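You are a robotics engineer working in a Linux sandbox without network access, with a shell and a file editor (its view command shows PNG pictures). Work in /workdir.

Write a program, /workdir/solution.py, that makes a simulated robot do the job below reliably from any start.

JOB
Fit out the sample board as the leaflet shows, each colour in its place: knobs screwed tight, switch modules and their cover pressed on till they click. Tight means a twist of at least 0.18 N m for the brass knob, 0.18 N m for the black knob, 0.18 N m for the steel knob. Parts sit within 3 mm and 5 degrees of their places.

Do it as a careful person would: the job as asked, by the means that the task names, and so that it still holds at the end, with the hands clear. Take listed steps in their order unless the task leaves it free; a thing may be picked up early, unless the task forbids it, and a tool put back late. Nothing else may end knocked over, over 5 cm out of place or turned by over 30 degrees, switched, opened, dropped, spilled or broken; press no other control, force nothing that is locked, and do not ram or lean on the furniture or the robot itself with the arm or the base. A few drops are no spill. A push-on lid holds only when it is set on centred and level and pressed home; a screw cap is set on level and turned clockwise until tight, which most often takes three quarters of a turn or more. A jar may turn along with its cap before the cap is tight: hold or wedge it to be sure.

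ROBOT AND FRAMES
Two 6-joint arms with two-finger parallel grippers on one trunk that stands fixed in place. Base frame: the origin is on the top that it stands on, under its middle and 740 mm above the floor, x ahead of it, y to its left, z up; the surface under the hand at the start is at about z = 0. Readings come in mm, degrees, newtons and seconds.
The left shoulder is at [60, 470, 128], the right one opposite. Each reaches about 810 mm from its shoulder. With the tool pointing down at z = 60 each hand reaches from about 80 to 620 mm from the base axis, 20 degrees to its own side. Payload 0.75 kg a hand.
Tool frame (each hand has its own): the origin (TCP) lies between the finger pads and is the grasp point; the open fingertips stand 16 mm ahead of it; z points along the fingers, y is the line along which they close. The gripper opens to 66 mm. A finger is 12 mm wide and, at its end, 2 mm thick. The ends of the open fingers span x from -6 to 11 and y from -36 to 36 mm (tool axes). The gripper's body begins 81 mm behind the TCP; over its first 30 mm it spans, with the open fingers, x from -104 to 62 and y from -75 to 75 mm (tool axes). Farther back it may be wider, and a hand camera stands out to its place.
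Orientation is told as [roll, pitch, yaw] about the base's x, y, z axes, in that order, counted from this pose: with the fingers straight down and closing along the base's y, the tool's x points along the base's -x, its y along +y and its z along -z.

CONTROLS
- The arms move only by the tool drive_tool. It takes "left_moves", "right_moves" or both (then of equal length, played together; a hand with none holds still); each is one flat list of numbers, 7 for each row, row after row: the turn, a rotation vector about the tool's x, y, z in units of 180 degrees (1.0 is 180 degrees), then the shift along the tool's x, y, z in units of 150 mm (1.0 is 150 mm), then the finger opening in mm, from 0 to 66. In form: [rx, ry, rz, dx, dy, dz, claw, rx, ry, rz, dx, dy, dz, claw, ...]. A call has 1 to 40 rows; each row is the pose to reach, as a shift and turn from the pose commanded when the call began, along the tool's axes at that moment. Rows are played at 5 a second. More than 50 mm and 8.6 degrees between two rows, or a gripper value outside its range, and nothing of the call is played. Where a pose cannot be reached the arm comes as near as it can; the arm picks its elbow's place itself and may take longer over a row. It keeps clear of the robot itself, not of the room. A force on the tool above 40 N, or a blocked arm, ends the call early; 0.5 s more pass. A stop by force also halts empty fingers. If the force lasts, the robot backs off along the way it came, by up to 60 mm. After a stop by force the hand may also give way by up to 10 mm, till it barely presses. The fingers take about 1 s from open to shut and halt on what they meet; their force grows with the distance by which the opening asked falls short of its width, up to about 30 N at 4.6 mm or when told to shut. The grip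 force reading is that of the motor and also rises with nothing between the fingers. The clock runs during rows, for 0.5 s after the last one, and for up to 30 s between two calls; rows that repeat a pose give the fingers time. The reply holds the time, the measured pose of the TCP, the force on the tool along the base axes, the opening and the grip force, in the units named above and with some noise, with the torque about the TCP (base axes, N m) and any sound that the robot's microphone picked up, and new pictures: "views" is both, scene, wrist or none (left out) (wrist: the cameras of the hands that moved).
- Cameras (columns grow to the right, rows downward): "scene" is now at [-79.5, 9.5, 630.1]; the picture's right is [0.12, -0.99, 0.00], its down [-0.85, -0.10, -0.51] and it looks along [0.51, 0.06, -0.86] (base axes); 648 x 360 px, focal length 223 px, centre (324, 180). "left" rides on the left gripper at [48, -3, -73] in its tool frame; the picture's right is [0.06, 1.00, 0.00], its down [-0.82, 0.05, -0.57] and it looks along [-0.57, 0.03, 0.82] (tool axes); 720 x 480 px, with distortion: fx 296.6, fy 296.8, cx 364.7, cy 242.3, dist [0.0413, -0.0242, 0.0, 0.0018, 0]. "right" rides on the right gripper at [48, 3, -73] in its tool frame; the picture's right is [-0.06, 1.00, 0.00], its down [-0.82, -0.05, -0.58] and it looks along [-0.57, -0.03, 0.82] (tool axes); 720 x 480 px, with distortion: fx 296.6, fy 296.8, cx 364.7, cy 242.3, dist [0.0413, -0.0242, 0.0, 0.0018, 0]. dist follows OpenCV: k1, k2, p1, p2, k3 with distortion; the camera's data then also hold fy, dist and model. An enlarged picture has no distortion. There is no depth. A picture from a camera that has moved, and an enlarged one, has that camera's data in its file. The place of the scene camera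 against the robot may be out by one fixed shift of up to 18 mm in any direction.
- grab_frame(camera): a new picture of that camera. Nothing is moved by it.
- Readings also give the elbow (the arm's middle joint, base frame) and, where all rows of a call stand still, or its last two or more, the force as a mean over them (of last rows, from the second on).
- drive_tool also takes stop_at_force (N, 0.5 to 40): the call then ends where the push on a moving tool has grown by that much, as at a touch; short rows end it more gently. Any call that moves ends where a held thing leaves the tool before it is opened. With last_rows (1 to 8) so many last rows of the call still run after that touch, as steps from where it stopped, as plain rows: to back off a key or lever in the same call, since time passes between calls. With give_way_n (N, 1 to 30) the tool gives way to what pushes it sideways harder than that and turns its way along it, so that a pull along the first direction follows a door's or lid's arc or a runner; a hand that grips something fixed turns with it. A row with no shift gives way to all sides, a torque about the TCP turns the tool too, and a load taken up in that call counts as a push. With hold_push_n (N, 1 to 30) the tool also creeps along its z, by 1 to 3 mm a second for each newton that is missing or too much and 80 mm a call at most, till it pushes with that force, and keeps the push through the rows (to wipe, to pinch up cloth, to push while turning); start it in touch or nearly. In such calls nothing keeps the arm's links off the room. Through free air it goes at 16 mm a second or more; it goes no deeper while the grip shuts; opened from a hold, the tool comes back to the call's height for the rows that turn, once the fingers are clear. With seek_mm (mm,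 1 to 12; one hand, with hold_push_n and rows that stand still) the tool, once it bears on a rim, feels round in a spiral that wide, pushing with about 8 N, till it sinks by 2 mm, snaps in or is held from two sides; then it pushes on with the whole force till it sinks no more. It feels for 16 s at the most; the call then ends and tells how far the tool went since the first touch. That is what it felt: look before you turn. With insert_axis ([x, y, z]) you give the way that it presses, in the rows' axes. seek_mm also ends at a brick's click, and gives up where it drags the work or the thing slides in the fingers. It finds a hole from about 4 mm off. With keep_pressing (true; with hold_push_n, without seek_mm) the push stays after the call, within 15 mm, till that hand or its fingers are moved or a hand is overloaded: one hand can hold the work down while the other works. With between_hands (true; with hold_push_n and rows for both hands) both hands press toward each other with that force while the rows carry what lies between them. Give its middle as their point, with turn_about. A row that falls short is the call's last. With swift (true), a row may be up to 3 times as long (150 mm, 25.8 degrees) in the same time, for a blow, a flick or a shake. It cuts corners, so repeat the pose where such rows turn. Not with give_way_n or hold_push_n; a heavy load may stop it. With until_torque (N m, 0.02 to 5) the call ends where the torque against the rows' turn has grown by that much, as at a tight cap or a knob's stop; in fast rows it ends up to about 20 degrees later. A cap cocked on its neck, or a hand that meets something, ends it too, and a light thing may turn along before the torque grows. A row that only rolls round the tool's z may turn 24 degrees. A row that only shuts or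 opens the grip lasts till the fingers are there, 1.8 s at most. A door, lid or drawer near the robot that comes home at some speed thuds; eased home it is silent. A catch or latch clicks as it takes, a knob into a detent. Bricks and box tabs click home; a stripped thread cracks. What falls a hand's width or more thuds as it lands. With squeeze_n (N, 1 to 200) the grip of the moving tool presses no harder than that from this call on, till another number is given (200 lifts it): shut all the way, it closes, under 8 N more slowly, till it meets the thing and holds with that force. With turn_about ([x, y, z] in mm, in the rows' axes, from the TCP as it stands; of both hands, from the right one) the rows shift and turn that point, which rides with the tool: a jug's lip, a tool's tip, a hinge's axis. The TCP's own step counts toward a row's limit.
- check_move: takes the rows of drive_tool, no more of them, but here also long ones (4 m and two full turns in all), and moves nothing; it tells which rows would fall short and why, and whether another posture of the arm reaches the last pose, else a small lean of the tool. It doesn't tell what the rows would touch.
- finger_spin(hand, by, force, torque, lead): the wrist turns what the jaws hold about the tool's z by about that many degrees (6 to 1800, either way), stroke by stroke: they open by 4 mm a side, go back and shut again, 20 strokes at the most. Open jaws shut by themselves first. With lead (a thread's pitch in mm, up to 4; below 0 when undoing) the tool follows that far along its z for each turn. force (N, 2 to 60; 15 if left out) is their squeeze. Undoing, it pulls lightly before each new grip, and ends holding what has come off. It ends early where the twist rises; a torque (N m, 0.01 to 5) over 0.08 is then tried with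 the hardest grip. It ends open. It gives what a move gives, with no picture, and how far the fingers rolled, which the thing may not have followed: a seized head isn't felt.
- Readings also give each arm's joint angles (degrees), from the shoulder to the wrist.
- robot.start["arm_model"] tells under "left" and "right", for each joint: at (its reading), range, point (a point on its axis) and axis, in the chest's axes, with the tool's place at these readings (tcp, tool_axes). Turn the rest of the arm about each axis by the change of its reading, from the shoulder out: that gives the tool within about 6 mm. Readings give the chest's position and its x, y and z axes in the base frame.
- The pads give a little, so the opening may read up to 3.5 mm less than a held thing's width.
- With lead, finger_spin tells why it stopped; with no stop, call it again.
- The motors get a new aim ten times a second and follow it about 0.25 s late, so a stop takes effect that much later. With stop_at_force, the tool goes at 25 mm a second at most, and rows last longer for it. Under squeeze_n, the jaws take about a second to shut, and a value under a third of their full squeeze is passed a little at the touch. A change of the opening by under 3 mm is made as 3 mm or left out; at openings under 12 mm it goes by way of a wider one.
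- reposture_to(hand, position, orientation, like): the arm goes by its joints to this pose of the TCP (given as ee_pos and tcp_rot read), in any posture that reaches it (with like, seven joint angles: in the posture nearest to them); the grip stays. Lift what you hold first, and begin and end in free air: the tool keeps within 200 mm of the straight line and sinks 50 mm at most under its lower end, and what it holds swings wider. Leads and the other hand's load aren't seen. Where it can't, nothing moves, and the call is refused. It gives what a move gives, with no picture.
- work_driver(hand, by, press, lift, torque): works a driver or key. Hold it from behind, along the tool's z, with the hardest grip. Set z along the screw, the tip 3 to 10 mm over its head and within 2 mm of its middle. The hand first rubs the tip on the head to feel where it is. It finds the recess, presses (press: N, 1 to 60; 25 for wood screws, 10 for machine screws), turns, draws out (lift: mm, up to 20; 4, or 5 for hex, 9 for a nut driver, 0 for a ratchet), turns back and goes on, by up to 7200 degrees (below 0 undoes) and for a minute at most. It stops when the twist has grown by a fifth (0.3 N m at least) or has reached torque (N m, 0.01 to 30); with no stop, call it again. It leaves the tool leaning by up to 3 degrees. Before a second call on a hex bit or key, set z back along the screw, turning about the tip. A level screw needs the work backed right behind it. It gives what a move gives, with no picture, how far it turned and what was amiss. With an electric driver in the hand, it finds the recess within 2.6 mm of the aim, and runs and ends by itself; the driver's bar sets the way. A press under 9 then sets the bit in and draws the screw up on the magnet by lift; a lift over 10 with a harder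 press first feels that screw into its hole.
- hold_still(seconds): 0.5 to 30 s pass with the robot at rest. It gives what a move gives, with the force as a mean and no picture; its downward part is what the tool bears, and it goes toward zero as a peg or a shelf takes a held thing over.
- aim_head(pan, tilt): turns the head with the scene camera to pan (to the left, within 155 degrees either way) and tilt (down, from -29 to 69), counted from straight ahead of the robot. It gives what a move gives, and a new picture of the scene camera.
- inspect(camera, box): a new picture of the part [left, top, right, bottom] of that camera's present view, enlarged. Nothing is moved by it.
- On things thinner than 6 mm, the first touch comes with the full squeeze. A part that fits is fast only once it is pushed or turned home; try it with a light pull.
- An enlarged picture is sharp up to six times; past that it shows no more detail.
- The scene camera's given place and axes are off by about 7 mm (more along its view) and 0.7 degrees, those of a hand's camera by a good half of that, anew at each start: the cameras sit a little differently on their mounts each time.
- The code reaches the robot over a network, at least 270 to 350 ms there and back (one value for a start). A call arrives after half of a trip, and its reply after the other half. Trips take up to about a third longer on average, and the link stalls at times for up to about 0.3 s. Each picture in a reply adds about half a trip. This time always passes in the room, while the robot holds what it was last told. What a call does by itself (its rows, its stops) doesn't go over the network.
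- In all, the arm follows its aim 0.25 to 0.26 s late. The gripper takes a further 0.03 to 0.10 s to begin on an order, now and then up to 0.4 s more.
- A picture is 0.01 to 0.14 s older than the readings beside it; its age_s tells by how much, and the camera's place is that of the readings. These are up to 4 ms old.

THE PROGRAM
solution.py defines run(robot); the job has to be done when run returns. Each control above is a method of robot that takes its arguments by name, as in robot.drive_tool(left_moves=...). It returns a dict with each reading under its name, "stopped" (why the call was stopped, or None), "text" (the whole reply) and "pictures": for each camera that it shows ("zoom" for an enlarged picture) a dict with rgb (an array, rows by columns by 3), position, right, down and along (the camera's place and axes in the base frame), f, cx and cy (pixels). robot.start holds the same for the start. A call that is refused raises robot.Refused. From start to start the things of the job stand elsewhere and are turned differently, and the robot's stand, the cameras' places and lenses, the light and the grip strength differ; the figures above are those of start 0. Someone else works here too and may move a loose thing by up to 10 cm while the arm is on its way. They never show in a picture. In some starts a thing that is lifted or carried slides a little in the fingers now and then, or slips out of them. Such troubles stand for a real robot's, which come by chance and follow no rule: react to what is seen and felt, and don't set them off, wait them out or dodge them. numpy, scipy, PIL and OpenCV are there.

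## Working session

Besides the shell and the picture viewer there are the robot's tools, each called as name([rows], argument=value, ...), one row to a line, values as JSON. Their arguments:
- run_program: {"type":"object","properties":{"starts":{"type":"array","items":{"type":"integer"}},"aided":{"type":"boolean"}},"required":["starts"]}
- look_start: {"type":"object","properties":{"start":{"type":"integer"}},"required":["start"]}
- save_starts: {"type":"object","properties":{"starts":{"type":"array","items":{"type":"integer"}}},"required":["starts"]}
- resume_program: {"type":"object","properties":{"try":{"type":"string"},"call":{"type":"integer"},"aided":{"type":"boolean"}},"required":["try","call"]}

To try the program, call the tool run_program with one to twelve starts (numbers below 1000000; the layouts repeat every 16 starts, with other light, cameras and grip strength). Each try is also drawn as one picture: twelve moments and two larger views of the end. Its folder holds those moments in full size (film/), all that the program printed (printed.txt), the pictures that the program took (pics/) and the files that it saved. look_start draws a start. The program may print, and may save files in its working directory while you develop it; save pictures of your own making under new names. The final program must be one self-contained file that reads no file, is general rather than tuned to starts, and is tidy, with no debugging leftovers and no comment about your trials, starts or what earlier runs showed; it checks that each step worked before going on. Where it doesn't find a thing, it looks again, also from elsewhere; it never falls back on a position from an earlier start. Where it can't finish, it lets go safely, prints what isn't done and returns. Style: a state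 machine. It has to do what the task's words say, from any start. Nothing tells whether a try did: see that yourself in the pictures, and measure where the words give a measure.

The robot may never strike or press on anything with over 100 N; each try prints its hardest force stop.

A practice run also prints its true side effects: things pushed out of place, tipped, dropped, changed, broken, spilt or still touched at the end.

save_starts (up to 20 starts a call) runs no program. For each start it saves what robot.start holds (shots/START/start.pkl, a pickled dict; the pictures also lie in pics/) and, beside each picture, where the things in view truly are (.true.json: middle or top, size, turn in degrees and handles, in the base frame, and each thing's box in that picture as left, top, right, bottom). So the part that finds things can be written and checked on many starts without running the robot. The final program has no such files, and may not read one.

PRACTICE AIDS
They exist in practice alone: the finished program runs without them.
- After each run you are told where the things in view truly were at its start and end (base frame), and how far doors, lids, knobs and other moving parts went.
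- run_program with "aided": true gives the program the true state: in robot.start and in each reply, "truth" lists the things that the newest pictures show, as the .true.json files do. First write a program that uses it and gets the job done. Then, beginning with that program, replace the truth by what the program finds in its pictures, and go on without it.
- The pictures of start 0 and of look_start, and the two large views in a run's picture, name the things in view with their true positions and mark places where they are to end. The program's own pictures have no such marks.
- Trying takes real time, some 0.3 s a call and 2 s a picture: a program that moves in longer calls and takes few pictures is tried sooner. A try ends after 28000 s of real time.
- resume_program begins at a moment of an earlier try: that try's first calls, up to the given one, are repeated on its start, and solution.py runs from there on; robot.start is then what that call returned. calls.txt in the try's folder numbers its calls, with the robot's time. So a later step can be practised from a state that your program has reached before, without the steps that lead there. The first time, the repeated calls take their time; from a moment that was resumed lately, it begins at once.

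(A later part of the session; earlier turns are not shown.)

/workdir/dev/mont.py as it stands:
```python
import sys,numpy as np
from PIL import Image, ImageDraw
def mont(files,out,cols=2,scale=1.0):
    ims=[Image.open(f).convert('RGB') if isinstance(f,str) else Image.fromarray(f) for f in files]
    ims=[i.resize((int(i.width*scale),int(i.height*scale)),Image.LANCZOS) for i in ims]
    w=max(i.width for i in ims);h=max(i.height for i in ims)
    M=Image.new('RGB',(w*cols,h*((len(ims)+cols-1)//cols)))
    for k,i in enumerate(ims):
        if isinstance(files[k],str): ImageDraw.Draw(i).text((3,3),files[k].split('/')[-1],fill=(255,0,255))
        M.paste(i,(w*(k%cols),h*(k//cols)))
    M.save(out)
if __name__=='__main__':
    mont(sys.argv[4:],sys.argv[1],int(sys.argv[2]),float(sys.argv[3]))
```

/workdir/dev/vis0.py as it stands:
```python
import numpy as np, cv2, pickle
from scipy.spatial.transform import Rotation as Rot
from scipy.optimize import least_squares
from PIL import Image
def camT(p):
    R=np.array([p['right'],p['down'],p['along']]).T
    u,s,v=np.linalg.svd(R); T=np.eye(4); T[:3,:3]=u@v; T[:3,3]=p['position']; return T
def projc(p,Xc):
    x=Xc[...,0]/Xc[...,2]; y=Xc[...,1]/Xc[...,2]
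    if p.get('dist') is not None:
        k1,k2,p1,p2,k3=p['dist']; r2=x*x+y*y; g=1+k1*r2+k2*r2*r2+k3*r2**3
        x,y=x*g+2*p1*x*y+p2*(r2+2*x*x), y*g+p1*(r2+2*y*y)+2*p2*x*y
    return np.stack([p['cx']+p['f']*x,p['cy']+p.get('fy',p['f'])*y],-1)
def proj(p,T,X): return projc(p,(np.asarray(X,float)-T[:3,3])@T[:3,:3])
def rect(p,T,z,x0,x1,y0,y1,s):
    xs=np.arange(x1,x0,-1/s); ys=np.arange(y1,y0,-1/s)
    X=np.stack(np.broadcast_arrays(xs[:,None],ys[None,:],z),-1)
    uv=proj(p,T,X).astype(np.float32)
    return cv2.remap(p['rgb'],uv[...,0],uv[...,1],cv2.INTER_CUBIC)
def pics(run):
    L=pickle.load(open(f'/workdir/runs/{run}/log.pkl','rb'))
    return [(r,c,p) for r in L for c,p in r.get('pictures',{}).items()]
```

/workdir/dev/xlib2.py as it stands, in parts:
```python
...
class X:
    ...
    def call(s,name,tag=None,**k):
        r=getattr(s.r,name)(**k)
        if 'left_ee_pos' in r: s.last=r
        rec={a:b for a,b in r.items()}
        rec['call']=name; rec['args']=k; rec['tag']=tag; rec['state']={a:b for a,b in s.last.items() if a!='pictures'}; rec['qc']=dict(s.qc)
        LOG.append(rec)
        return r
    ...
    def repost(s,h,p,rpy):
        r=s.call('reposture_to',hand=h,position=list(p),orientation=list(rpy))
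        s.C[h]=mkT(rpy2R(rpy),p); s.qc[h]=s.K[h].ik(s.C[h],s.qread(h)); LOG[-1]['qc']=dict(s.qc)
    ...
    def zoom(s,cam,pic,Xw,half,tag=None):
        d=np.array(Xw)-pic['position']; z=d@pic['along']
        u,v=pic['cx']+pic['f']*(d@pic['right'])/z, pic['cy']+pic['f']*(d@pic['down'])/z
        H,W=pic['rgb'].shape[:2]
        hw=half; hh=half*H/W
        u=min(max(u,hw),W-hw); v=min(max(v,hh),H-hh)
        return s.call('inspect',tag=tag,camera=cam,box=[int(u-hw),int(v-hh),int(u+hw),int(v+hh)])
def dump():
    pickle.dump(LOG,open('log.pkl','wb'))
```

View /tmp/b.png

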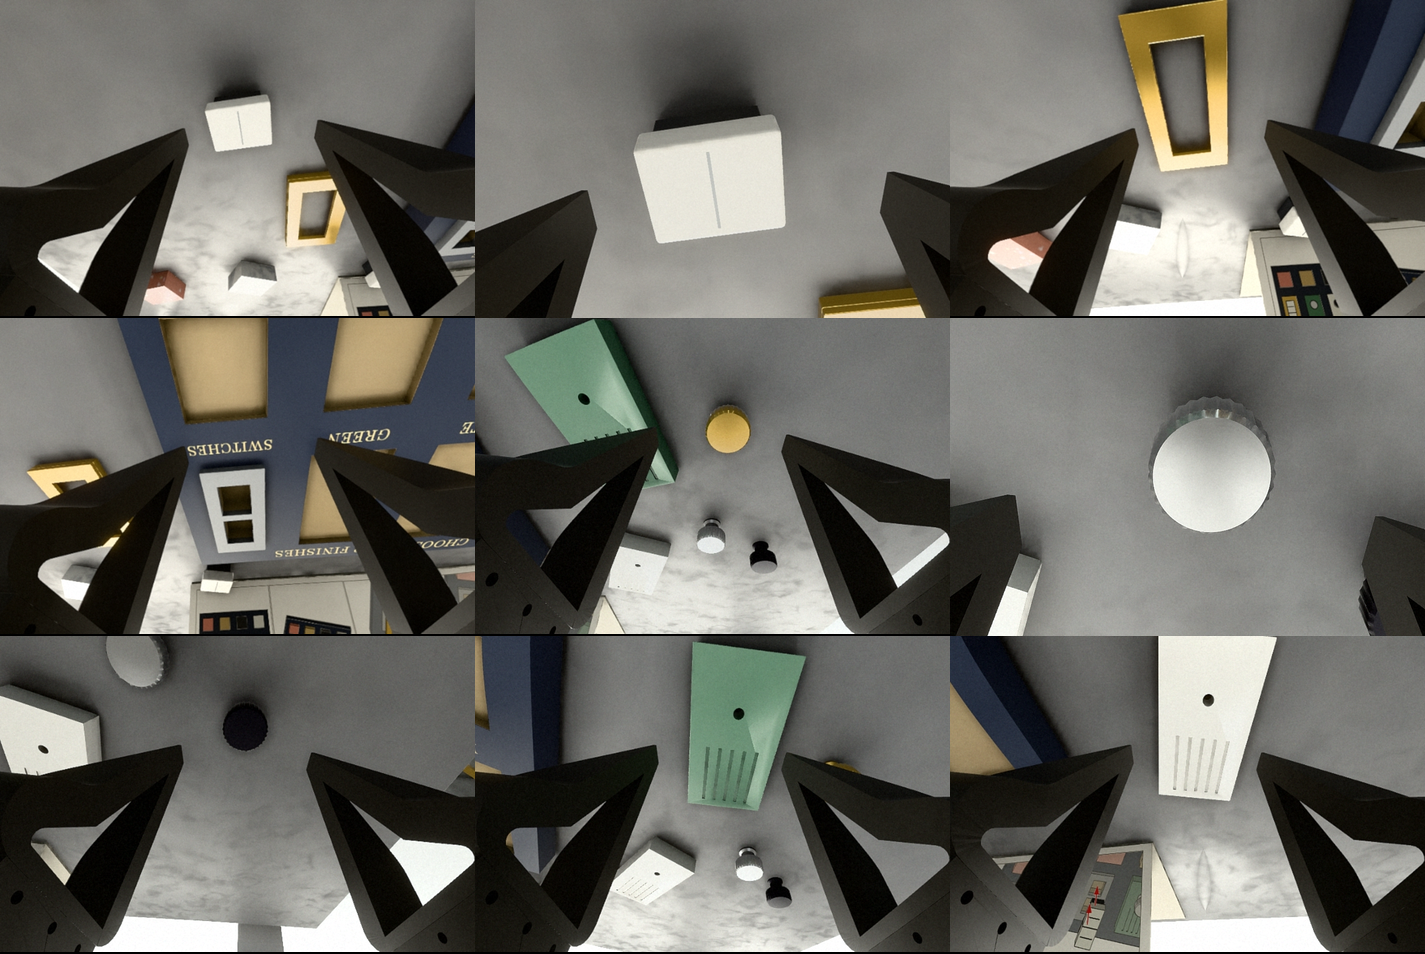

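```bash
cd /workdir; python3 - <<'E'
import json,glob,numpy as np
A=[]
for s in range(16):
    d=json.load(open(glob.glob(f'shots/{s}/pics/*scene.true.json')[0]))['things']
    out=[]
    for t in d:
        x,y,z=t['centre']; n=t['name']
        if n in('leaflet','sample board'):
            out.append(f"{n[:7]}({x:.0f},{y:.0f},{t['yaw']:.0f})"); continue
        A.append((x,y))
        r=min(np.hypot(x-60,y-470),np.hypot(x-60,y+470)); az=np.degrees(np.arctan2(y-np.sign(y)*470,x-60))
        if r>555 or r<190 or np.hypot(x-20,y)<150: out.append(f"{n.replace(' sample','')}({x:.0f},{y:.0f}) r{r:.0f} rel{(t['yaw']-az+90)%180-90:.0f}")
    print(s,len(d),'; '.join(out))
A=np.array(A); print(A.min(0),A.max(0))
E
cat dev/e3.py | head -50; python3 -c "
import pickle
s=pickle.load(open('/workdir/shots/3/start.pkl','rb')); print(s.keys()); print(s['pictures']['scene'].keys(), s['pictures']['left'].keys()); print(s['arm_model']['left'])"
```

```text
0 15 granite(140,42) r435 rel86; limestone(177,-358) r162 rel-90; switch module(523,-131) r574 rel-53; sample (360,35,-90); leaflet(654,35,-90)
1 15 granite(148,-32) r447 rel83; white door(103,68) r404 rel87; sample (360,35,-90); leaflet(604,56,-92)
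2 15 granite(42,-97) r373 rel53; blue door(83,296) r176 rel87; green door(211,392) r170 rel-55; sample (260,-65,-90); leaflet(554,-65,-90)
3 15 granite(235,-469) r175 rel4; limestone(122,-330) r153 rel-60; blue door(50,146) r324 rel-64; sample (260,-65,-90); leaflet(554,-65,-90)
4 15 switch cover(222,-495) r164 rel-24; sample (310,-15,-90); leaflet(587,1,-90)
5 15 blue door(142,321) r170 rel76; switch cover(586,-243) r573 rel-1; sample (360,35,-90); leaflet(624,55,-96)
6 15 limestone(602,-277) r575 rel-35; sample (360,35,-90); leaflet(610,8,-84)
7 15 marble(216,-418) r164 rel-12; switch module(105,-322) r155 rel69; sample (360,-65,-90); leaflet(601,-63,-92)
8 15 steel knob(186,354) r171 rel22; switch cover(230,-419) r177 rel75; sample (310,-15,-90); leaflet(600,2,-90)
9 15 marble(159,-28) r453 rel45; granite(72,-285) r185 rel-46; switch module(225,-444) r167 rel41; sample (360,-15,-90); leaflet(636,-61,-91)
10 15 sample (310,-15,-90); leaflet(565,-19,-96)
11 15 granite(82,-307) r164 rel73; switch cover(648,-450) r588 rel-83; sample (360,-65,-90); leaflet(632,-88,-95)
12 15 green door(133,75) r402 rel60; brass knob(163,347) r160 rel-49; switch module(655,-276) r626 rel-1; sample (360,35,-90); leaflet(633,1,-85)
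13 15 granite(155,-23) r457 rel18; blue door(217,382) r180 rel-46; steel knob(649,275) r620 rel23; sample (360,35,-90); leaflet(622,-28,-84)
14 14 green door(128,11) r464 rel-64; sample (360,-65,-90)
15 15 granite(143,-307) r183 rel8; black knob(424,34) r568 rel55; switch module(-6,-310) r173 rel-59; sample (260,35,-90); leaflet(554,35,-90)
[  -6. -538.] [655. 472.]
def run(robot):
    x=X(robot); T=x.truth(); B=np.array(T['sample board']['centre'])
    x.repost('left',[300,520,280],[0,0,0]); x.repost('right',[300,-520,280],[0,0,0])
    h='right'
    x.go(h,[B[0]-60,B[1]-110,200],[0,0,0])
    x.go(h,[B[0]-60,B[1]-110,100],[0,0,0],tag='ramp',views='wrist')
    q0=x.qc[h].copy(); st=np.radians([.08,.16,.16,.05,.1,.1]); k=0
    for d in [1]*20+[-1]*24+[1]*14:
        k+=d
        x.play(h,[q0+st*k]*2,tag='ramp',views='wrist' if k%4==0 else 'none')
    for i in range(3): x.call('hold_still',seconds=3,tag='ramp')
    rng=np.random.default_rng(0)
    for i in range(24):
        x.play(h,[q0+st*rng.uniform(-14,14,6)]*(1,2,4)[i%3],tag='rand',views='wrist' if i%3==0 else 'none')
    # press on the board's label strip with shut fingers
    P=np.array([B[0]-25,B[1]-88,75.])
    x.go(h,P,[0,0,0],claw=0,hold=5,tag='press',views='wrist')
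    for i in range(24):
        P[2]-=4
        r=x.go(h,P,[0,0,0],tag='press',views='wrist' if i%3==2 else 'none')
        if r['stopped'] or np.linalg.norm(r[h+'_contact_force'])>25: break
    x.go(h,P+[0,0,20],[0,0,0],tag='press',views='wrist')
    x.go(h,[P[0],P[1],90],[0,0,0],tag='press',views='wrist')
    r=x.call('reposture_to',hand=h,position=[P[0],P[1],95],orientation=[0,0,0],like=x.last[h+'_joint angles'],tag='rep')
    r=x.call('check_move',right_moves=[0,0,0,0,0,-.1,0],tag='chk'); print(r['text'])
    r=x.call('check_move',right_moves=[0,0,0,0,3,-.1,0],tag='chk'); print(r['text'])
    dump()
dict_keys(['stopped', 'text', 'time_s', 'left_ee_pos', 'left_tcp_rot', 'left_contact_force', 'left_ft_torque', 'left_gripper_width', 'left_gripper_force', 'left_joint angles', 'left_elbow', 'right_ee_pos', 'right_tcp_rot', 'right_contact_force', 'right_ft_torque', 'right_gripper_width', 'right_gripper_force', 'right_joint angles', 'right_elbow', 'chest position', 'chest axes', 'head pan, tilt', 'pictures', 'arm_model'])
dict_keys(['position', 'right', 'down', 'along', 'f', 'cx', 'cy', 'age_s', 'rgb']) dict_keys(['position', 'right', 'down', 'along', 'f', 'cx', 'cy', 'fy', 'dist', 'model', 'age_s', 'rgb'])
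{'at': [54.67, 31.11, 0.0, 47.04, 0.06, 103.25, 54.19], 'range': [[-175.0, 175.0], [-104.0, 70.0], [0.0, 0.0], [2.0, 178.0], [-175.0, 175.0], [-105.0, 126.0], [-175.0, 175.0]], 'point': [[60.0, 470.0, -48.0], [60.0, 470.0, 0.0], [60.0, 470.0, 0.0], [179.1, 301.9, 226.1], [292.3, 142.3, 267.2], [348.9, 62.4, 287.7], [347.3, 64.4, 183.0]], 'axis': [[0.0, 0.0, -1.0], [0.8158, 0.5783, 0.0], [0.0, 0.0, 0.0], [0.8158, 0.5783, 0.0], [-0.566, 0.7985, -0.2053], [0.816, 0.5781, -0.0011], [0.015, -0.0193, 0.9997]], 'slides': [False, False, False, False, False, False, False], 'tcp': [346.0, 66.3, 88.0], 'tool_axes': [[-0.9999, 0.0077, 0.0143], [0.008, 0.9998, 0.0192], [-0.0142, 0.0193, -0.9997]]}
```

```bash
cd /workdir/dev; cat > e6.py <<'E'
def run(robot):
    x=X(robot)
    x.repost('left',[300,520,280],[0,0,0]); x.repost('right',[300,-520,280],[0,0,0])
    r=x.call('aim_head',pan=0,tilt=58,tag='scene'); p=r['pictures']['scene']
    for X0 in (560,330,90):
        hw=p['f']*{560:.40,330:.48,90:.56}[X0]
        for sg in (1,-1):
            x.zoom('scene',p,[X0,sg*310,10],hw,tag='tile')
    for w in (26,66):
        x.call('drive_tool',left_moves=[0,0,0,0,0,0,w]*6,right_moves=[0,0,0,0,0,0,w]*6,views='wrist',tag='finger')
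    dump()
E
cat kin0.py xlib2.py e6.py > ../solution.py
```

```text
(no output)
```

run_program(starts=[16,17,18,19,20,21,22,23], aided=true)

```text
start 16: the program ran to its end; ended at 15 s after 11 calls; force stops 0; side effects: none; picture: runs/009_start16/film.png
truly, at the start (base frame, mm): marble sample middle [529.0, -302.0, 10.0], turned 63.0 degrees; granite sample middle [140.0, 42.0, 10.0], turned -173.0 degrees; limestone sample middle [177.0, -358.0, 10.0], turned -46.0 degrees; terrazzo sample middle [540.0, -432.0, 10.0], turned -75.0 degrees; blue door sample middle [130.0, 283.0, 9.0], turned 103.0 degrees; white door sample middle [446.0, 315.0, 9.0], turned -105.0 degrees; green door sample middle [264.0, 321.0, 9.0], turned -69.0 degrees; brass knob middle [253.0, 399.0, 13.0], turned -167.0 degrees; black knob middle [396.0, 456.0, 13.0], turned 111.0 degrees; steel knob middle [366.0, 398.0, 13.0], turned 176.0 degrees; switch module middle [289.0, -298.0, 14.0], turned 3.0 degrees; switch module middle [523.0, -131.0, 14.0], turned 163.0 degrees; switch cover middle [403.0, -233.0, 5.0], turned 92.0 degrees; sample board middle [360.0, 35.0, 23.0], turned -90.0 degrees; leaflet middle [654.0, 35.0, 133.0], turned -90.0 degrees
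truly, at the end (base frame, mm): marble sample middle [529.0, -302.0, 10.0], turned 63.0 degrees; granite sample middle [140.0, 42.0, 10.0], turned -173.0 degrees; limestone sample middle [177.0, -358.0, 10.0], turned -46.0 degrees; terrazzo sample middle [540.0, -432.0, 10.0], turned -75.0 degrees; blue door sample middle [130.0, 283.0, 9.0], turned 103.0 degrees; white door sample middle [446.0, 315.0, 9.0], turned -105.0 degrees; green door sample middle [264.0, 321.0, 9.0], turned -69.0 degrees; brass knob middle [253.0, 399.0, 13.0], turned -167.0 degrees; black knob middle [396.0, 456.0, 13.0], turned 111.0 degrees; steel knob middle [366.0, 398.0, 13.0], turned 176.0 degrees; switch module middle [289.0, -298.0, 14.0], turned 3.0 degrees; switch module middle [523.0, -131.0, 14.0], turned 163.0 degrees; switch cover middle [403.0, -233.0, 5.0], turned 92.0 degrees

start 17: the program ran to its end; ended at 15 s after 11 calls; force stops 0; side effects: none; picture: runs/009_start17/film.png
truly, at the start (base frame, mm): marble sample middle [397.0, -199.0, 10.0], turned -50.0 degrees; granite sample middle [148.0, -32.0, 10.0], turned 162.0 degrees; limestone sample middle [209.0, -205.0, 10.0], turned -153.0 degrees; terrazzo sample middle [425.0, -354.0, 10.0], turned -59.0 degrees; blue door sample middle [345.0, 407.0, 9.0], turned 38.0 degrees; white door sample middle [103.0, 68.0, 9.0], turned 3.0 degrees; green door sample middle [307.0, 291.0, 9.0], turned -109.0 degrees; brass knob middle [562.0, 418.0, 13.0], turned -32.0 degrees; black knob middle [412.0, 247.0, 13.0], turned 76.0 degrees; steel knob middle [166.0, 295.0, 13.0], turned -97.0 degrees; switch module middle [473.0, -219.0, 14.0], turned 143.0 degrees; switch module middle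 [321.0, -235.0, 14.0], turned -145.0 degrees; switch cover middle [261.0, -350.0, 5.0], turned 169.0 degrees; sample board middle [360.0, 35.0, 23.0], turned -90.0 degrees; leaflet middle [604.0, 56.0, 133.0], turned -92.0 degrees
truly, at the end (base frame, mm): marble sample middle [397.0, -199.0, 10.0], turned -50.0 degrees; granite sample middle [148.0, -32.0, 10.0], turned 162.0 degrees; limestone sample middle [209.0, -205.0, 10.0], turned -153.0 degrees; terrazzo sample middle [425.0, -354.0, 10.0], turned -59.0 degrees; blue door sample middle [345.0, 407.0, 9.0], turned 38.0 degrees; white door sample middle [103.0, 68.0, 9.0], turned 3.0 degrees; green door sample middle [307.0, 291.0, 9.0], turned -109.0 degrees; brass knob middle [562.0, 418.0, 13.0], turned -32.0 degrees; black knob middle [412.0, 247.0, 13.0], turned 76.0 degrees; steel knob middle [166.0, 295.0, 13.0], turned -97.0 degrees; switch module middle [473.0, -219.0, 14.0], turned 143.0 degrees; switch module middle [321.0, -235.0, 14.0], turned -145.0 degrees; switch cover middle [261.0, -350.0, 5.0], turned 169.0 degrees

start 18: the program ran to its end; ended at 14 s after 11 calls; force stops 0; side effects: none; picture: runs/009_start18/film.png
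truly, at the start (base frame, mm): marble sample middle [352.0, -368.0, 10.0], turned 107.0 degrees; granite sample middle [42.0, -97.0, 10.0], turned 146.0 degrees; limestone sample middle [54.0, -185.0, 10.0], turned 32.0 degrees; terrazzo sample middle [259.0, -484.0, 10.0], turned 23.0 degrees; blue door sample middle [83.0, 296.0, 9.0], turned 5.0 degrees; white door sample middle [325.0, 196.0, 9.0], turned -96.0 degrees; green door sample middle [211.0, 392.0, 9.0], turned -82.0 degrees; brass knob middle [425.0, 242.0, 13.0], turned 164.0 degrees; black knob middle [105.0, 196.0, 13.0], turned -109.0 degrees; steel knob middle [420.0, 99.0, 13.0], turned 176.0 degrees; switch module middle [412.0, -172.0, 14.0], turned -105.0 degrees; switch module middle [517.0, -477.0, 14.0], turned -130.0 degrees; switch cover middle [460.0, -360.0, 5.0], turned 87.0 degrees; sample board middle [260.0, -65.0, 23.0], turned -90.0 degrees; leaflet middle [554.0, -65.0, 133.0], turned -90.0 degrees
truly, at the end (base frame, mm): marble sample middle [352.0, -368.0, 10.0], turned 107.0 degrees; granite sample middle [42.0, -97.0, 10.0], turned 146.0 degrees; limestone sample middle [54.0, -185.0, 10.0], turned 32.0 degrees; terrazzo sample middle [259.0, -484.0, 10.0], turned 23.0 degrees; blue door sample middle [83.0, 296.0, 9.0], turned 5.0 degrees; white door sample middle [325.0, 196.0, 9.0], turned -96.0 degrees; green door sample middle [211.0, 392.0, 9.0], turned -82.0 degrees; brass knob middle [425.0, 242.0, 13.0], turned 164.0 degrees; black knob middle [105.0, 196.0, 13.0], turned -109.0 degrees; steel knob middle [420.0, 99.0, 13.0], turned 176.0 degrees; switch module middle [412.0, -172.0, 14.0], turned -105.0 degrees; switch module middle [517.0, -477.0, 14.0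], turned -130.0 degrees; switch cover middle [460.0, -360.0, 5.0], turned 87.0 degrees

start 19: the program ran to its end; ended at 15 s after 11 calls; force stops 0; side effects: none; picture: runs/009_start19/film.png
truly, at the start (base frame, mm): marble sample middle [460.0, -344.0, 10.0], turned 71.0 degrees; granite sample middle [235.0, -469.0, 10.0], turned -176.0 degrees; limestone sample middle [122.0, -330.0, 10.0], turned -174.0 degrees; terrazzo sample middle [322.0, -429.0, 10.0], turned 47.0 degrees; blue door sample middle [50.0, 146.0, 9.0], turned 24.0 degrees; white door sample middle [437.0, 244.0, 9.0], turned -90.0 degrees; green door sample middle [374.0, 375.0, 9.0], turned -48.0 degrees; brass knob middle [215.0, 274.0, 13.0], turned -17.0 degrees; black knob middle [159.0, 215.0, 13.0], turned -48.0 degrees; steel knob middle [414.0, 141.0, 13.0], turned -86.0 degrees; switch module middle [296.0, -356.0, 14.0], turned 72.0 degrees; switch module middle [39.0, -228.0, 14.0], turned -30.0 degrees; switch cover middle [416.0, -148.0, 5.0], turned -179.0 degrees; sample board middle [260.0, -65.0, 23.0], turned -90.0 degrees; leaflet middle [554.0, -65.0, 133.0], turned -90.0 degrees
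truly, at the end (base frame, mm): marble sample middle [460.0, -344.0, 10.0], turned 71.0 degrees; granite sample middle [235.0, -469.0, 10.0], turned -176.0 degrees; limestone sample middle [122.0, -330.0, 10.0], turned -174.0 degrees; terrazzo sample middle [322.0, -429.0, 10.0], turned 47.0 degrees; blue door sample middle [50.0, 146.0, 9.0], turned 24.0 degrees; white door sample middle [437.0, 244.0, 9.0], turned -90.0 degrees; green door sample middle [374.0, 375.0, 9.0], turned -48.0 degrees; brass knob middle [215.0, 274.0, 13.0], turned -17.0 degrees; black knob middle [159.0, 215.0, 13.0], turned -48.0 degrees; steel knob middle [414.0, 141.0, 13.0], turned -86.0 degrees; switch module middle [296.0, -356.0, 14.0], turned 72.0 degrees; switch module middle [39.0, -228.0, 14.0], turned -30.0 degrees; switch cover middle [416.0, -148.0, 5.0], turned -179.0 degrees

start 20: the program ran to its end; ended at 16 s after 11 calls; force stops 0; side effects: none; picture: runs/009_start20/film.png
truly, at the start (base frame, mm): marble sample middle [348.0, -282.0, 10.0], turned -9.0 degrees; granite sample middle [500.0, -295.0, 10.0], turned -111.0 degrees; limestone sample middle [356.0, -370.0, 10.0], turned 81.0 degrees; terrazzo sample middle [128.0, -229.0, 10.0], turned 102.0 degrees; blue door sample middle [131.0, 160.0, 9.0], turned 173.0 degrees; white door sample middle [393.0, 234.0, 9.0], turned -87.0 degrees; green door sample middle [362.0, 439.0, 9.0], turned -138.0 degrees; brass knob middle [534.0, 320.0, 13.0], turned -5.0 degrees; black knob middle [172.0, 268.0, 13.0], turned -110.0 degrees; steel knob middle [533.0, 276.0, 13.0], turned -2.0 degrees; switch module middle [412.0, -231.0, 14.0], turned 80.0 degrees; switch module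 middle [268.0, -335.0, 14.0], turned 6.0 degrees; switch cover middle [222.0, -495.0, 5.0], turned 147.0 degrees; sample board middle [310.0, -15.0, 23.0], turned -90.0 degrees; leaflet middle [587.0, 1.0, 133.0], turned -90.0 degrees
truly, at the end (base frame, mm): marble sample middle [348.0, -282.0, 10.0], turned -9.0 degrees; granite sample middle [500.0, -295.0, 10.0], turned -111.0 degrees; limestone sample middle [356.0, -370.0, 10.0], turned 81.0 degrees; terrazzo sample middle [128.0, -229.0, 10.0], turned 102.0 degrees; blue door sample middle [131.0, 160.0, 9.0], turned 173.0 degrees; white door sample middle [393.0, 234.0, 9.0], turned -87.0 degrees; green door sample middle [362.0, 439.0, 9.0], turned -138.0 degrees; brass knob middle [534.0, 320.0, 13.0], turned -5.0 degrees; black knob middle [172.0, 268.0, 13.0], turned -110.0 degrees; steel knob middle [533.0, 276.0, 13.0], turned -2.0 degrees; switch module middle [412.0, -231.0, 14.0], turned 80.0 degrees; switch module middle [268.0, -335.0, 14.0], turned 6.0 degrees; switch cover middle [222.0, -495.0, 5.0], turned 147.0 degrees

start 21: the program ran to its end; ended at 15 s after 11 calls; force stops 0; side effects: none; picture: runs/009_start21/film.png
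truly, at the start (base frame, mm): marble sample middle [547.0, -396.0, 10.0], turned -73.0 degrees; granite sample middle [443.0, -214.0, 10.0], turned -103.0 degrees; limestone sample middle [118.0, -192.0, 10.0], turned 121.0 degrees; terrazzo sample middle [287.0, -231.0, 10.0], turned -75.0 degrees; blue door sample middle [142.0, 321.0, 9.0], turned -165.0 degrees; white door sample middle [421.0, 323.0, 9.0], turned -85.0 degrees; green door sample middle [270.0, 284.0, 9.0], turned -89.0 degrees; brass knob middle [519.0, 326.0, 13.0], turned -149.0 degrees; black knob middle [297.0, 382.0, 13.0], turned -115.0 degrees; steel knob middle [555.0, 413.0, 13.0], turned 105.0 degrees; switch module middle [343.0, -420.0, 14.0], turned 33.0 degrees; switch module middle [215.0, -295.0, 14.0], turned -156.0 degrees; switch cover middle [586.0, -243.0, 5.0], turned -158.0 degrees; sample board middle [360.0, 35.0, 23.0], turned -90.0 degrees; leaflet middle [624.0, 55.0, 133.0], turned -96.0 degrees
truly, at the end (base frame, mm): marble sample middle [547.0, -396.0, 10.0], turned -73.0 degrees; granite sample middle [443.0, -214.0, 10.0], turned -103.0 degrees; limestone sample middle [118.0, -192.0, 10.0], turned 121.0 degrees; terrazzo sample middle [287.0, -231.0, 10.0], turned -75.0 degrees; blue door sample middle [142.0, 321.0, 9.0], turned -165.0 degrees; white door sample middle [421.0, 323.0, 9.0], turned -85.0 degrees; green door sample middle [270.0, 284.0, 9.0], turned -89.0 degrees; brass knob middle [519.0, 326.0, 13.0], turned -149.0 degrees; black knob middle [297.0, 382.0, 13.0], turned -115.0 degrees; steel knob middle [555.0, 413.0, 13.0], turned 105.0 degrees; switch module middle [343.0, -420.0, 14.0], turned 33.0 degrees; switch module middle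 [215.0, -295.0, 14.0], turned -156.0 degrees; switch cover middle [586.0, -243.0, 5.0], turned -158.0 degrees

start 22: the program ran to its end; ended at 15 s after 11 calls; force stops 0; side effects: none; picture: runs/009_start22/film.png
truly, at the start (base frame, mm): marble sample middle [141.0, -145.0, 10.0], turned 8.0 degrees; granite sample middle [287.0, -210.0, 10.0], turned 6.0 degrees; limestone sample middle [602.0, -277.0, 10.0], turned 165.0 degrees; terrazzo sample middle [374.0, -329.0, 10.0], turned 92.0 degrees; blue door sample middle [376.0, 304.0, 9.0], turned 62.0 degrees; white door sample middle [566.0, 301.0, 9.0], turned 160.0 degrees; green door sample middle [58.0, 247.0, 9.0], turned 138.0 degrees; brass knob middle [369.0, 441.0, 13.0], turned 2.0 degrees; black knob middle [468.0, 333.0, 13.0], turned -94.0 degrees; steel knob middle [275.0, 372.0, 13.0], turned -147.0 degrees; switch module middle [547.0, -372.0, 14.0], turned -12.0 degrees; switch module middle [506.0, -316.0, 14.0], turned -178.0 degrees; switch cover middle [159.0, -251.0, 5.0], turned 113.0 degrees; sample board middle [360.0, 35.0, 23.0], turned -90.0 degrees; leaflet middle [610.0, 8.0, 133.0], turned -84.0 degrees
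truly, at the end (base frame, mm): marble sample middle [141.0, -145.0, 10.0], turned 8.0 degrees; granite sample middle [287.0, -210.0, 10.0], turned 6.0 degrees; limestone sample middle [602.0, -277.0, 10.0], turned 165.0 degrees; terrazzo sample middle [374.0, -329.0, 10.0], turned 92.0 degrees; blue door sample middle [376.0, 304.0, 9.0], turned 62.0 degrees; white door sample middle [566.0, 301.0, 9.0], turned 160.0 degrees; green door sample middle [58.0, 247.0, 9.0], turned 138.0 degrees; brass knob middle [369.0, 441.0, 13.0], turned 2.0 degrees; black knob middle [468.0, 333.0, 13.0], turned -94.0 degrees; steel knob middle [275.0, 372.0, 13.0], turned -147.0 degrees; switch module middle [547.0, -372.0, 14.0], turned -12.0 degrees; switch module middle [506.0, -316.0, 14.0], turned -178.0 degrees; switch cover middle [159.0, -251.0, 5.0], turned 113.0 degrees

start 23: the program ran to its end; ended at 15 s after 11 calls; force stops 0; side effects: none; picture: runs/009_start23/film.png
truly, at the start (base frame, mm): marble sample middle [216.0, -418.0, 10.0], turned 6.0 degrees; granite sample middle [376.0, -322.0, 10.0], turned -40.0 degrees; limestone sample middle [168.0, -80.0, 10.0], turned -165.0 degrees; terrazzo sample middle [190.0, -236.0, 10.0], turned 7.0 degrees; blue door sample middle [233.0, 244.0, 9.0], turned -170.0 degrees; white door sample middle [437.0, 210.0, 9.0], turned -163.0 degrees; green door sample middle [517.0, 378.0, 9.0], turned -67.0 degrees; brass knob middle [319.0, 287.0, 13.0], turned 69.0 degrees; black knob middle [537.0, 274.0, 13.0], turned -89.0 degrees; steel knob middle [252.0, 365.0, 13.0], turned -124.0 degrees; switch module middle [105.0, -322.0, 14.0], turned 142.0 degrees; switch module middle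 [344.0, -425.0, 14.0], turned -147.0 degrees; switch cover middle [524.0, -367.0, 5.0], turned 121.0 degrees; sample board middle [360.0, -65.0, 23.0], turned -90.0 degrees; leaflet middle [601.0, -63.0, 133.0], turned -92.0 degrees
truly, at the end (base frame, mm): marble sample middle [216.0, -418.0, 10.0], turned 6.0 degrees; granite sample middle [376.0, -322.0, 10.0], turned -40.0 degrees; limestone sample middle [168.0, -80.0, 10.0], turned -165.0 degrees; terrazzo sample middle [190.0, -236.0, 10.0], turned 7.0 degrees; blue door sample middle [233.0, 244.0, 9.0], turned -170.0 degrees; white door sample middle [437.0, 210.0, 9.0], turned -163.0 degrees; green door sample middle [517.0, 378.0, 9.0], turned -67.0 degrees; brass knob middle [319.0, 287.0, 13.0], turned 69.0 degrees; black knob middle [537.0, 274.0, 13.0], turned -89.0 degrees; steel knob middle [252.0, 365.0, 13.0], turned -124.0 degrees; switch module middle [105.0, -322.0, 14.0], turned 142.0 degrees; switch module middle [344.0, -425.0, 14.0], turned -147.0 degrees; switch cover middle [524.0, -367.0, 5.0], turned 121.0 degrees
```

```bash
mkdir -p /workdir/src; cd /workdir/src; cat > a_base.py <<'E'
"""Fits out the sample board: stones, doors, knobs, switch modules and cover, in the leaflet's order.

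Lengths are in mm and angles in degrees unless a name says otherwise. Poses are 4 x 4 matrices.
A part's own frame has its origin in the middle of its underside and x along its long side.
"""
import math

import cv2
import numpy as np
from scipy.optimize import least_squares, linear_sum_assignment
from scipy.spatial.transform import Rotation

# ---------------------------------------------------------------------------------------------
# Poses
# ---------------------------------------------------------------------------------------------

UP = np.array([0.0, 0.0, 1.0])
FLIP = np.diag([-1.0, 1.0, -1.0, 1.0])


def frame(rotation, position):
    pose = np.eye(4)
    pose[:3, :3] = rotation
    pose[:3, 3] = position
    return pose


def shift(x=0.0, y=0.0, z=0.0):
    return frame(np.eye(3), (x, y, z))


def planar(x, y, z, yaw):
    c, s = math.cos(math.radians(yaw)), math.sin(math.radians(yaw))
    return frame([[c, -s, 0], [s, c, 0], [0, 0, 1]], (x, y, z))


def twist(vector):
    """The pose given by a shift and a rotation vector."""
    return frame(cv2.Rodrigues(np.radians(np.array(vector[3:6], float)))[0], vector[:3])


def untwist(pose):
    return np.r_[pose[:3, 3], np.degrees(Rotation.from_matrix(pose[:3, :3]).as_rotvec())]


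def inverse(pose):
    return frame(pose[:3, :3].T, -pose[:3, :3].T @ pose[:3, 3])


def carry(pose, points):
    return np.asarray(points, float) @ pose[:3, :3].T + pose[:3, 3]


def offset(pose, reference):
    """Shift and turn, along the base axes, that lead from reference to pose."""
    return untwist(frame(pose[:3, :3] @ reference[:3, :3].T, pose[:3, 3] - reference[:3, 3]))


def yaw_of(pose):
    return math.degrees(math.atan2(pose[1, 0], pose[0, 0]))


def tilt_of(pose):
    return math.degrees(math.acos(np.clip(pose[2, 2], -1, 1)))


def levelled(pose, z):
    return planar(pose[0, 3], pose[1, 3], z, yaw_of(pose))


def wrap(angle, period=360.0):
    return (angle + period / 2) % period - period / 2


def unit(vectors):
    return vectors / np.maximum(np.linalg.norm(vectors, axis=-1, keepdims=True), 1e-9)


def grid(*axes):
    return np.stack(np.meshgrid(*axes, indexing="ij"), -1).reshape(-1, len(axes))


def span(reach, step):
    count = int(math.ceil(reach / step))
    return np.arange(-count, count + 1) * float(step)


E
cat > /workdir/dev/t1.py <<'E'
from vis0 import *
from mont import mont
import glob
out=[]
for s in range(16,24):
    P=[p for r,c,p in pics(f'009_start{s}') if r['tag'] in('tile','scene')]
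    xs=np.arange(900,-200,-2.); ys=np.arange(750,-750,-2.)
    X=np.stack(np.broadcast_arrays(xs[:,None],ys[None,:],0.),-1)
    im=np.zeros(X.shape,np.uint8)
    for p in P:
        uv=proj(p,camT(p),X).astype(np.float32)
        ok=(uv>1).all(-1)&(uv[...,0]<647)&(uv[...,1]<359)
        w=cv2.remap(p['rgb'],uv[...,0]-.5,uv[...,1]-.5,cv2.INTER_LINEAR)
        im[ok]=w[ok] if p['f']>400 else w[ok]//2
    out.append(im); print(s,[round(p['f']) for p in P])
mont(out,'/tmp/a.png',3,.7)
E
cd /workdir/dev; python3 t1.py
```

```text
16 [283, 809, 809, 675, 675, 579, 576]
17 [253, 807, 807, 676, 671, 577, 577]
18 [259, 810, 810, 674, 675, 578, 578]
19 [295, 805, 805, 673, 676, 578, 578]
20 [246, 811, 811, 674, 674, 578, 578]
21 [282, 807, 807, 675, 675, 577, 578]
22 [238, 809, 809, 675, 675, 576, 579]
23 [273, 806, 808, 674, 674, 579, 579]
```

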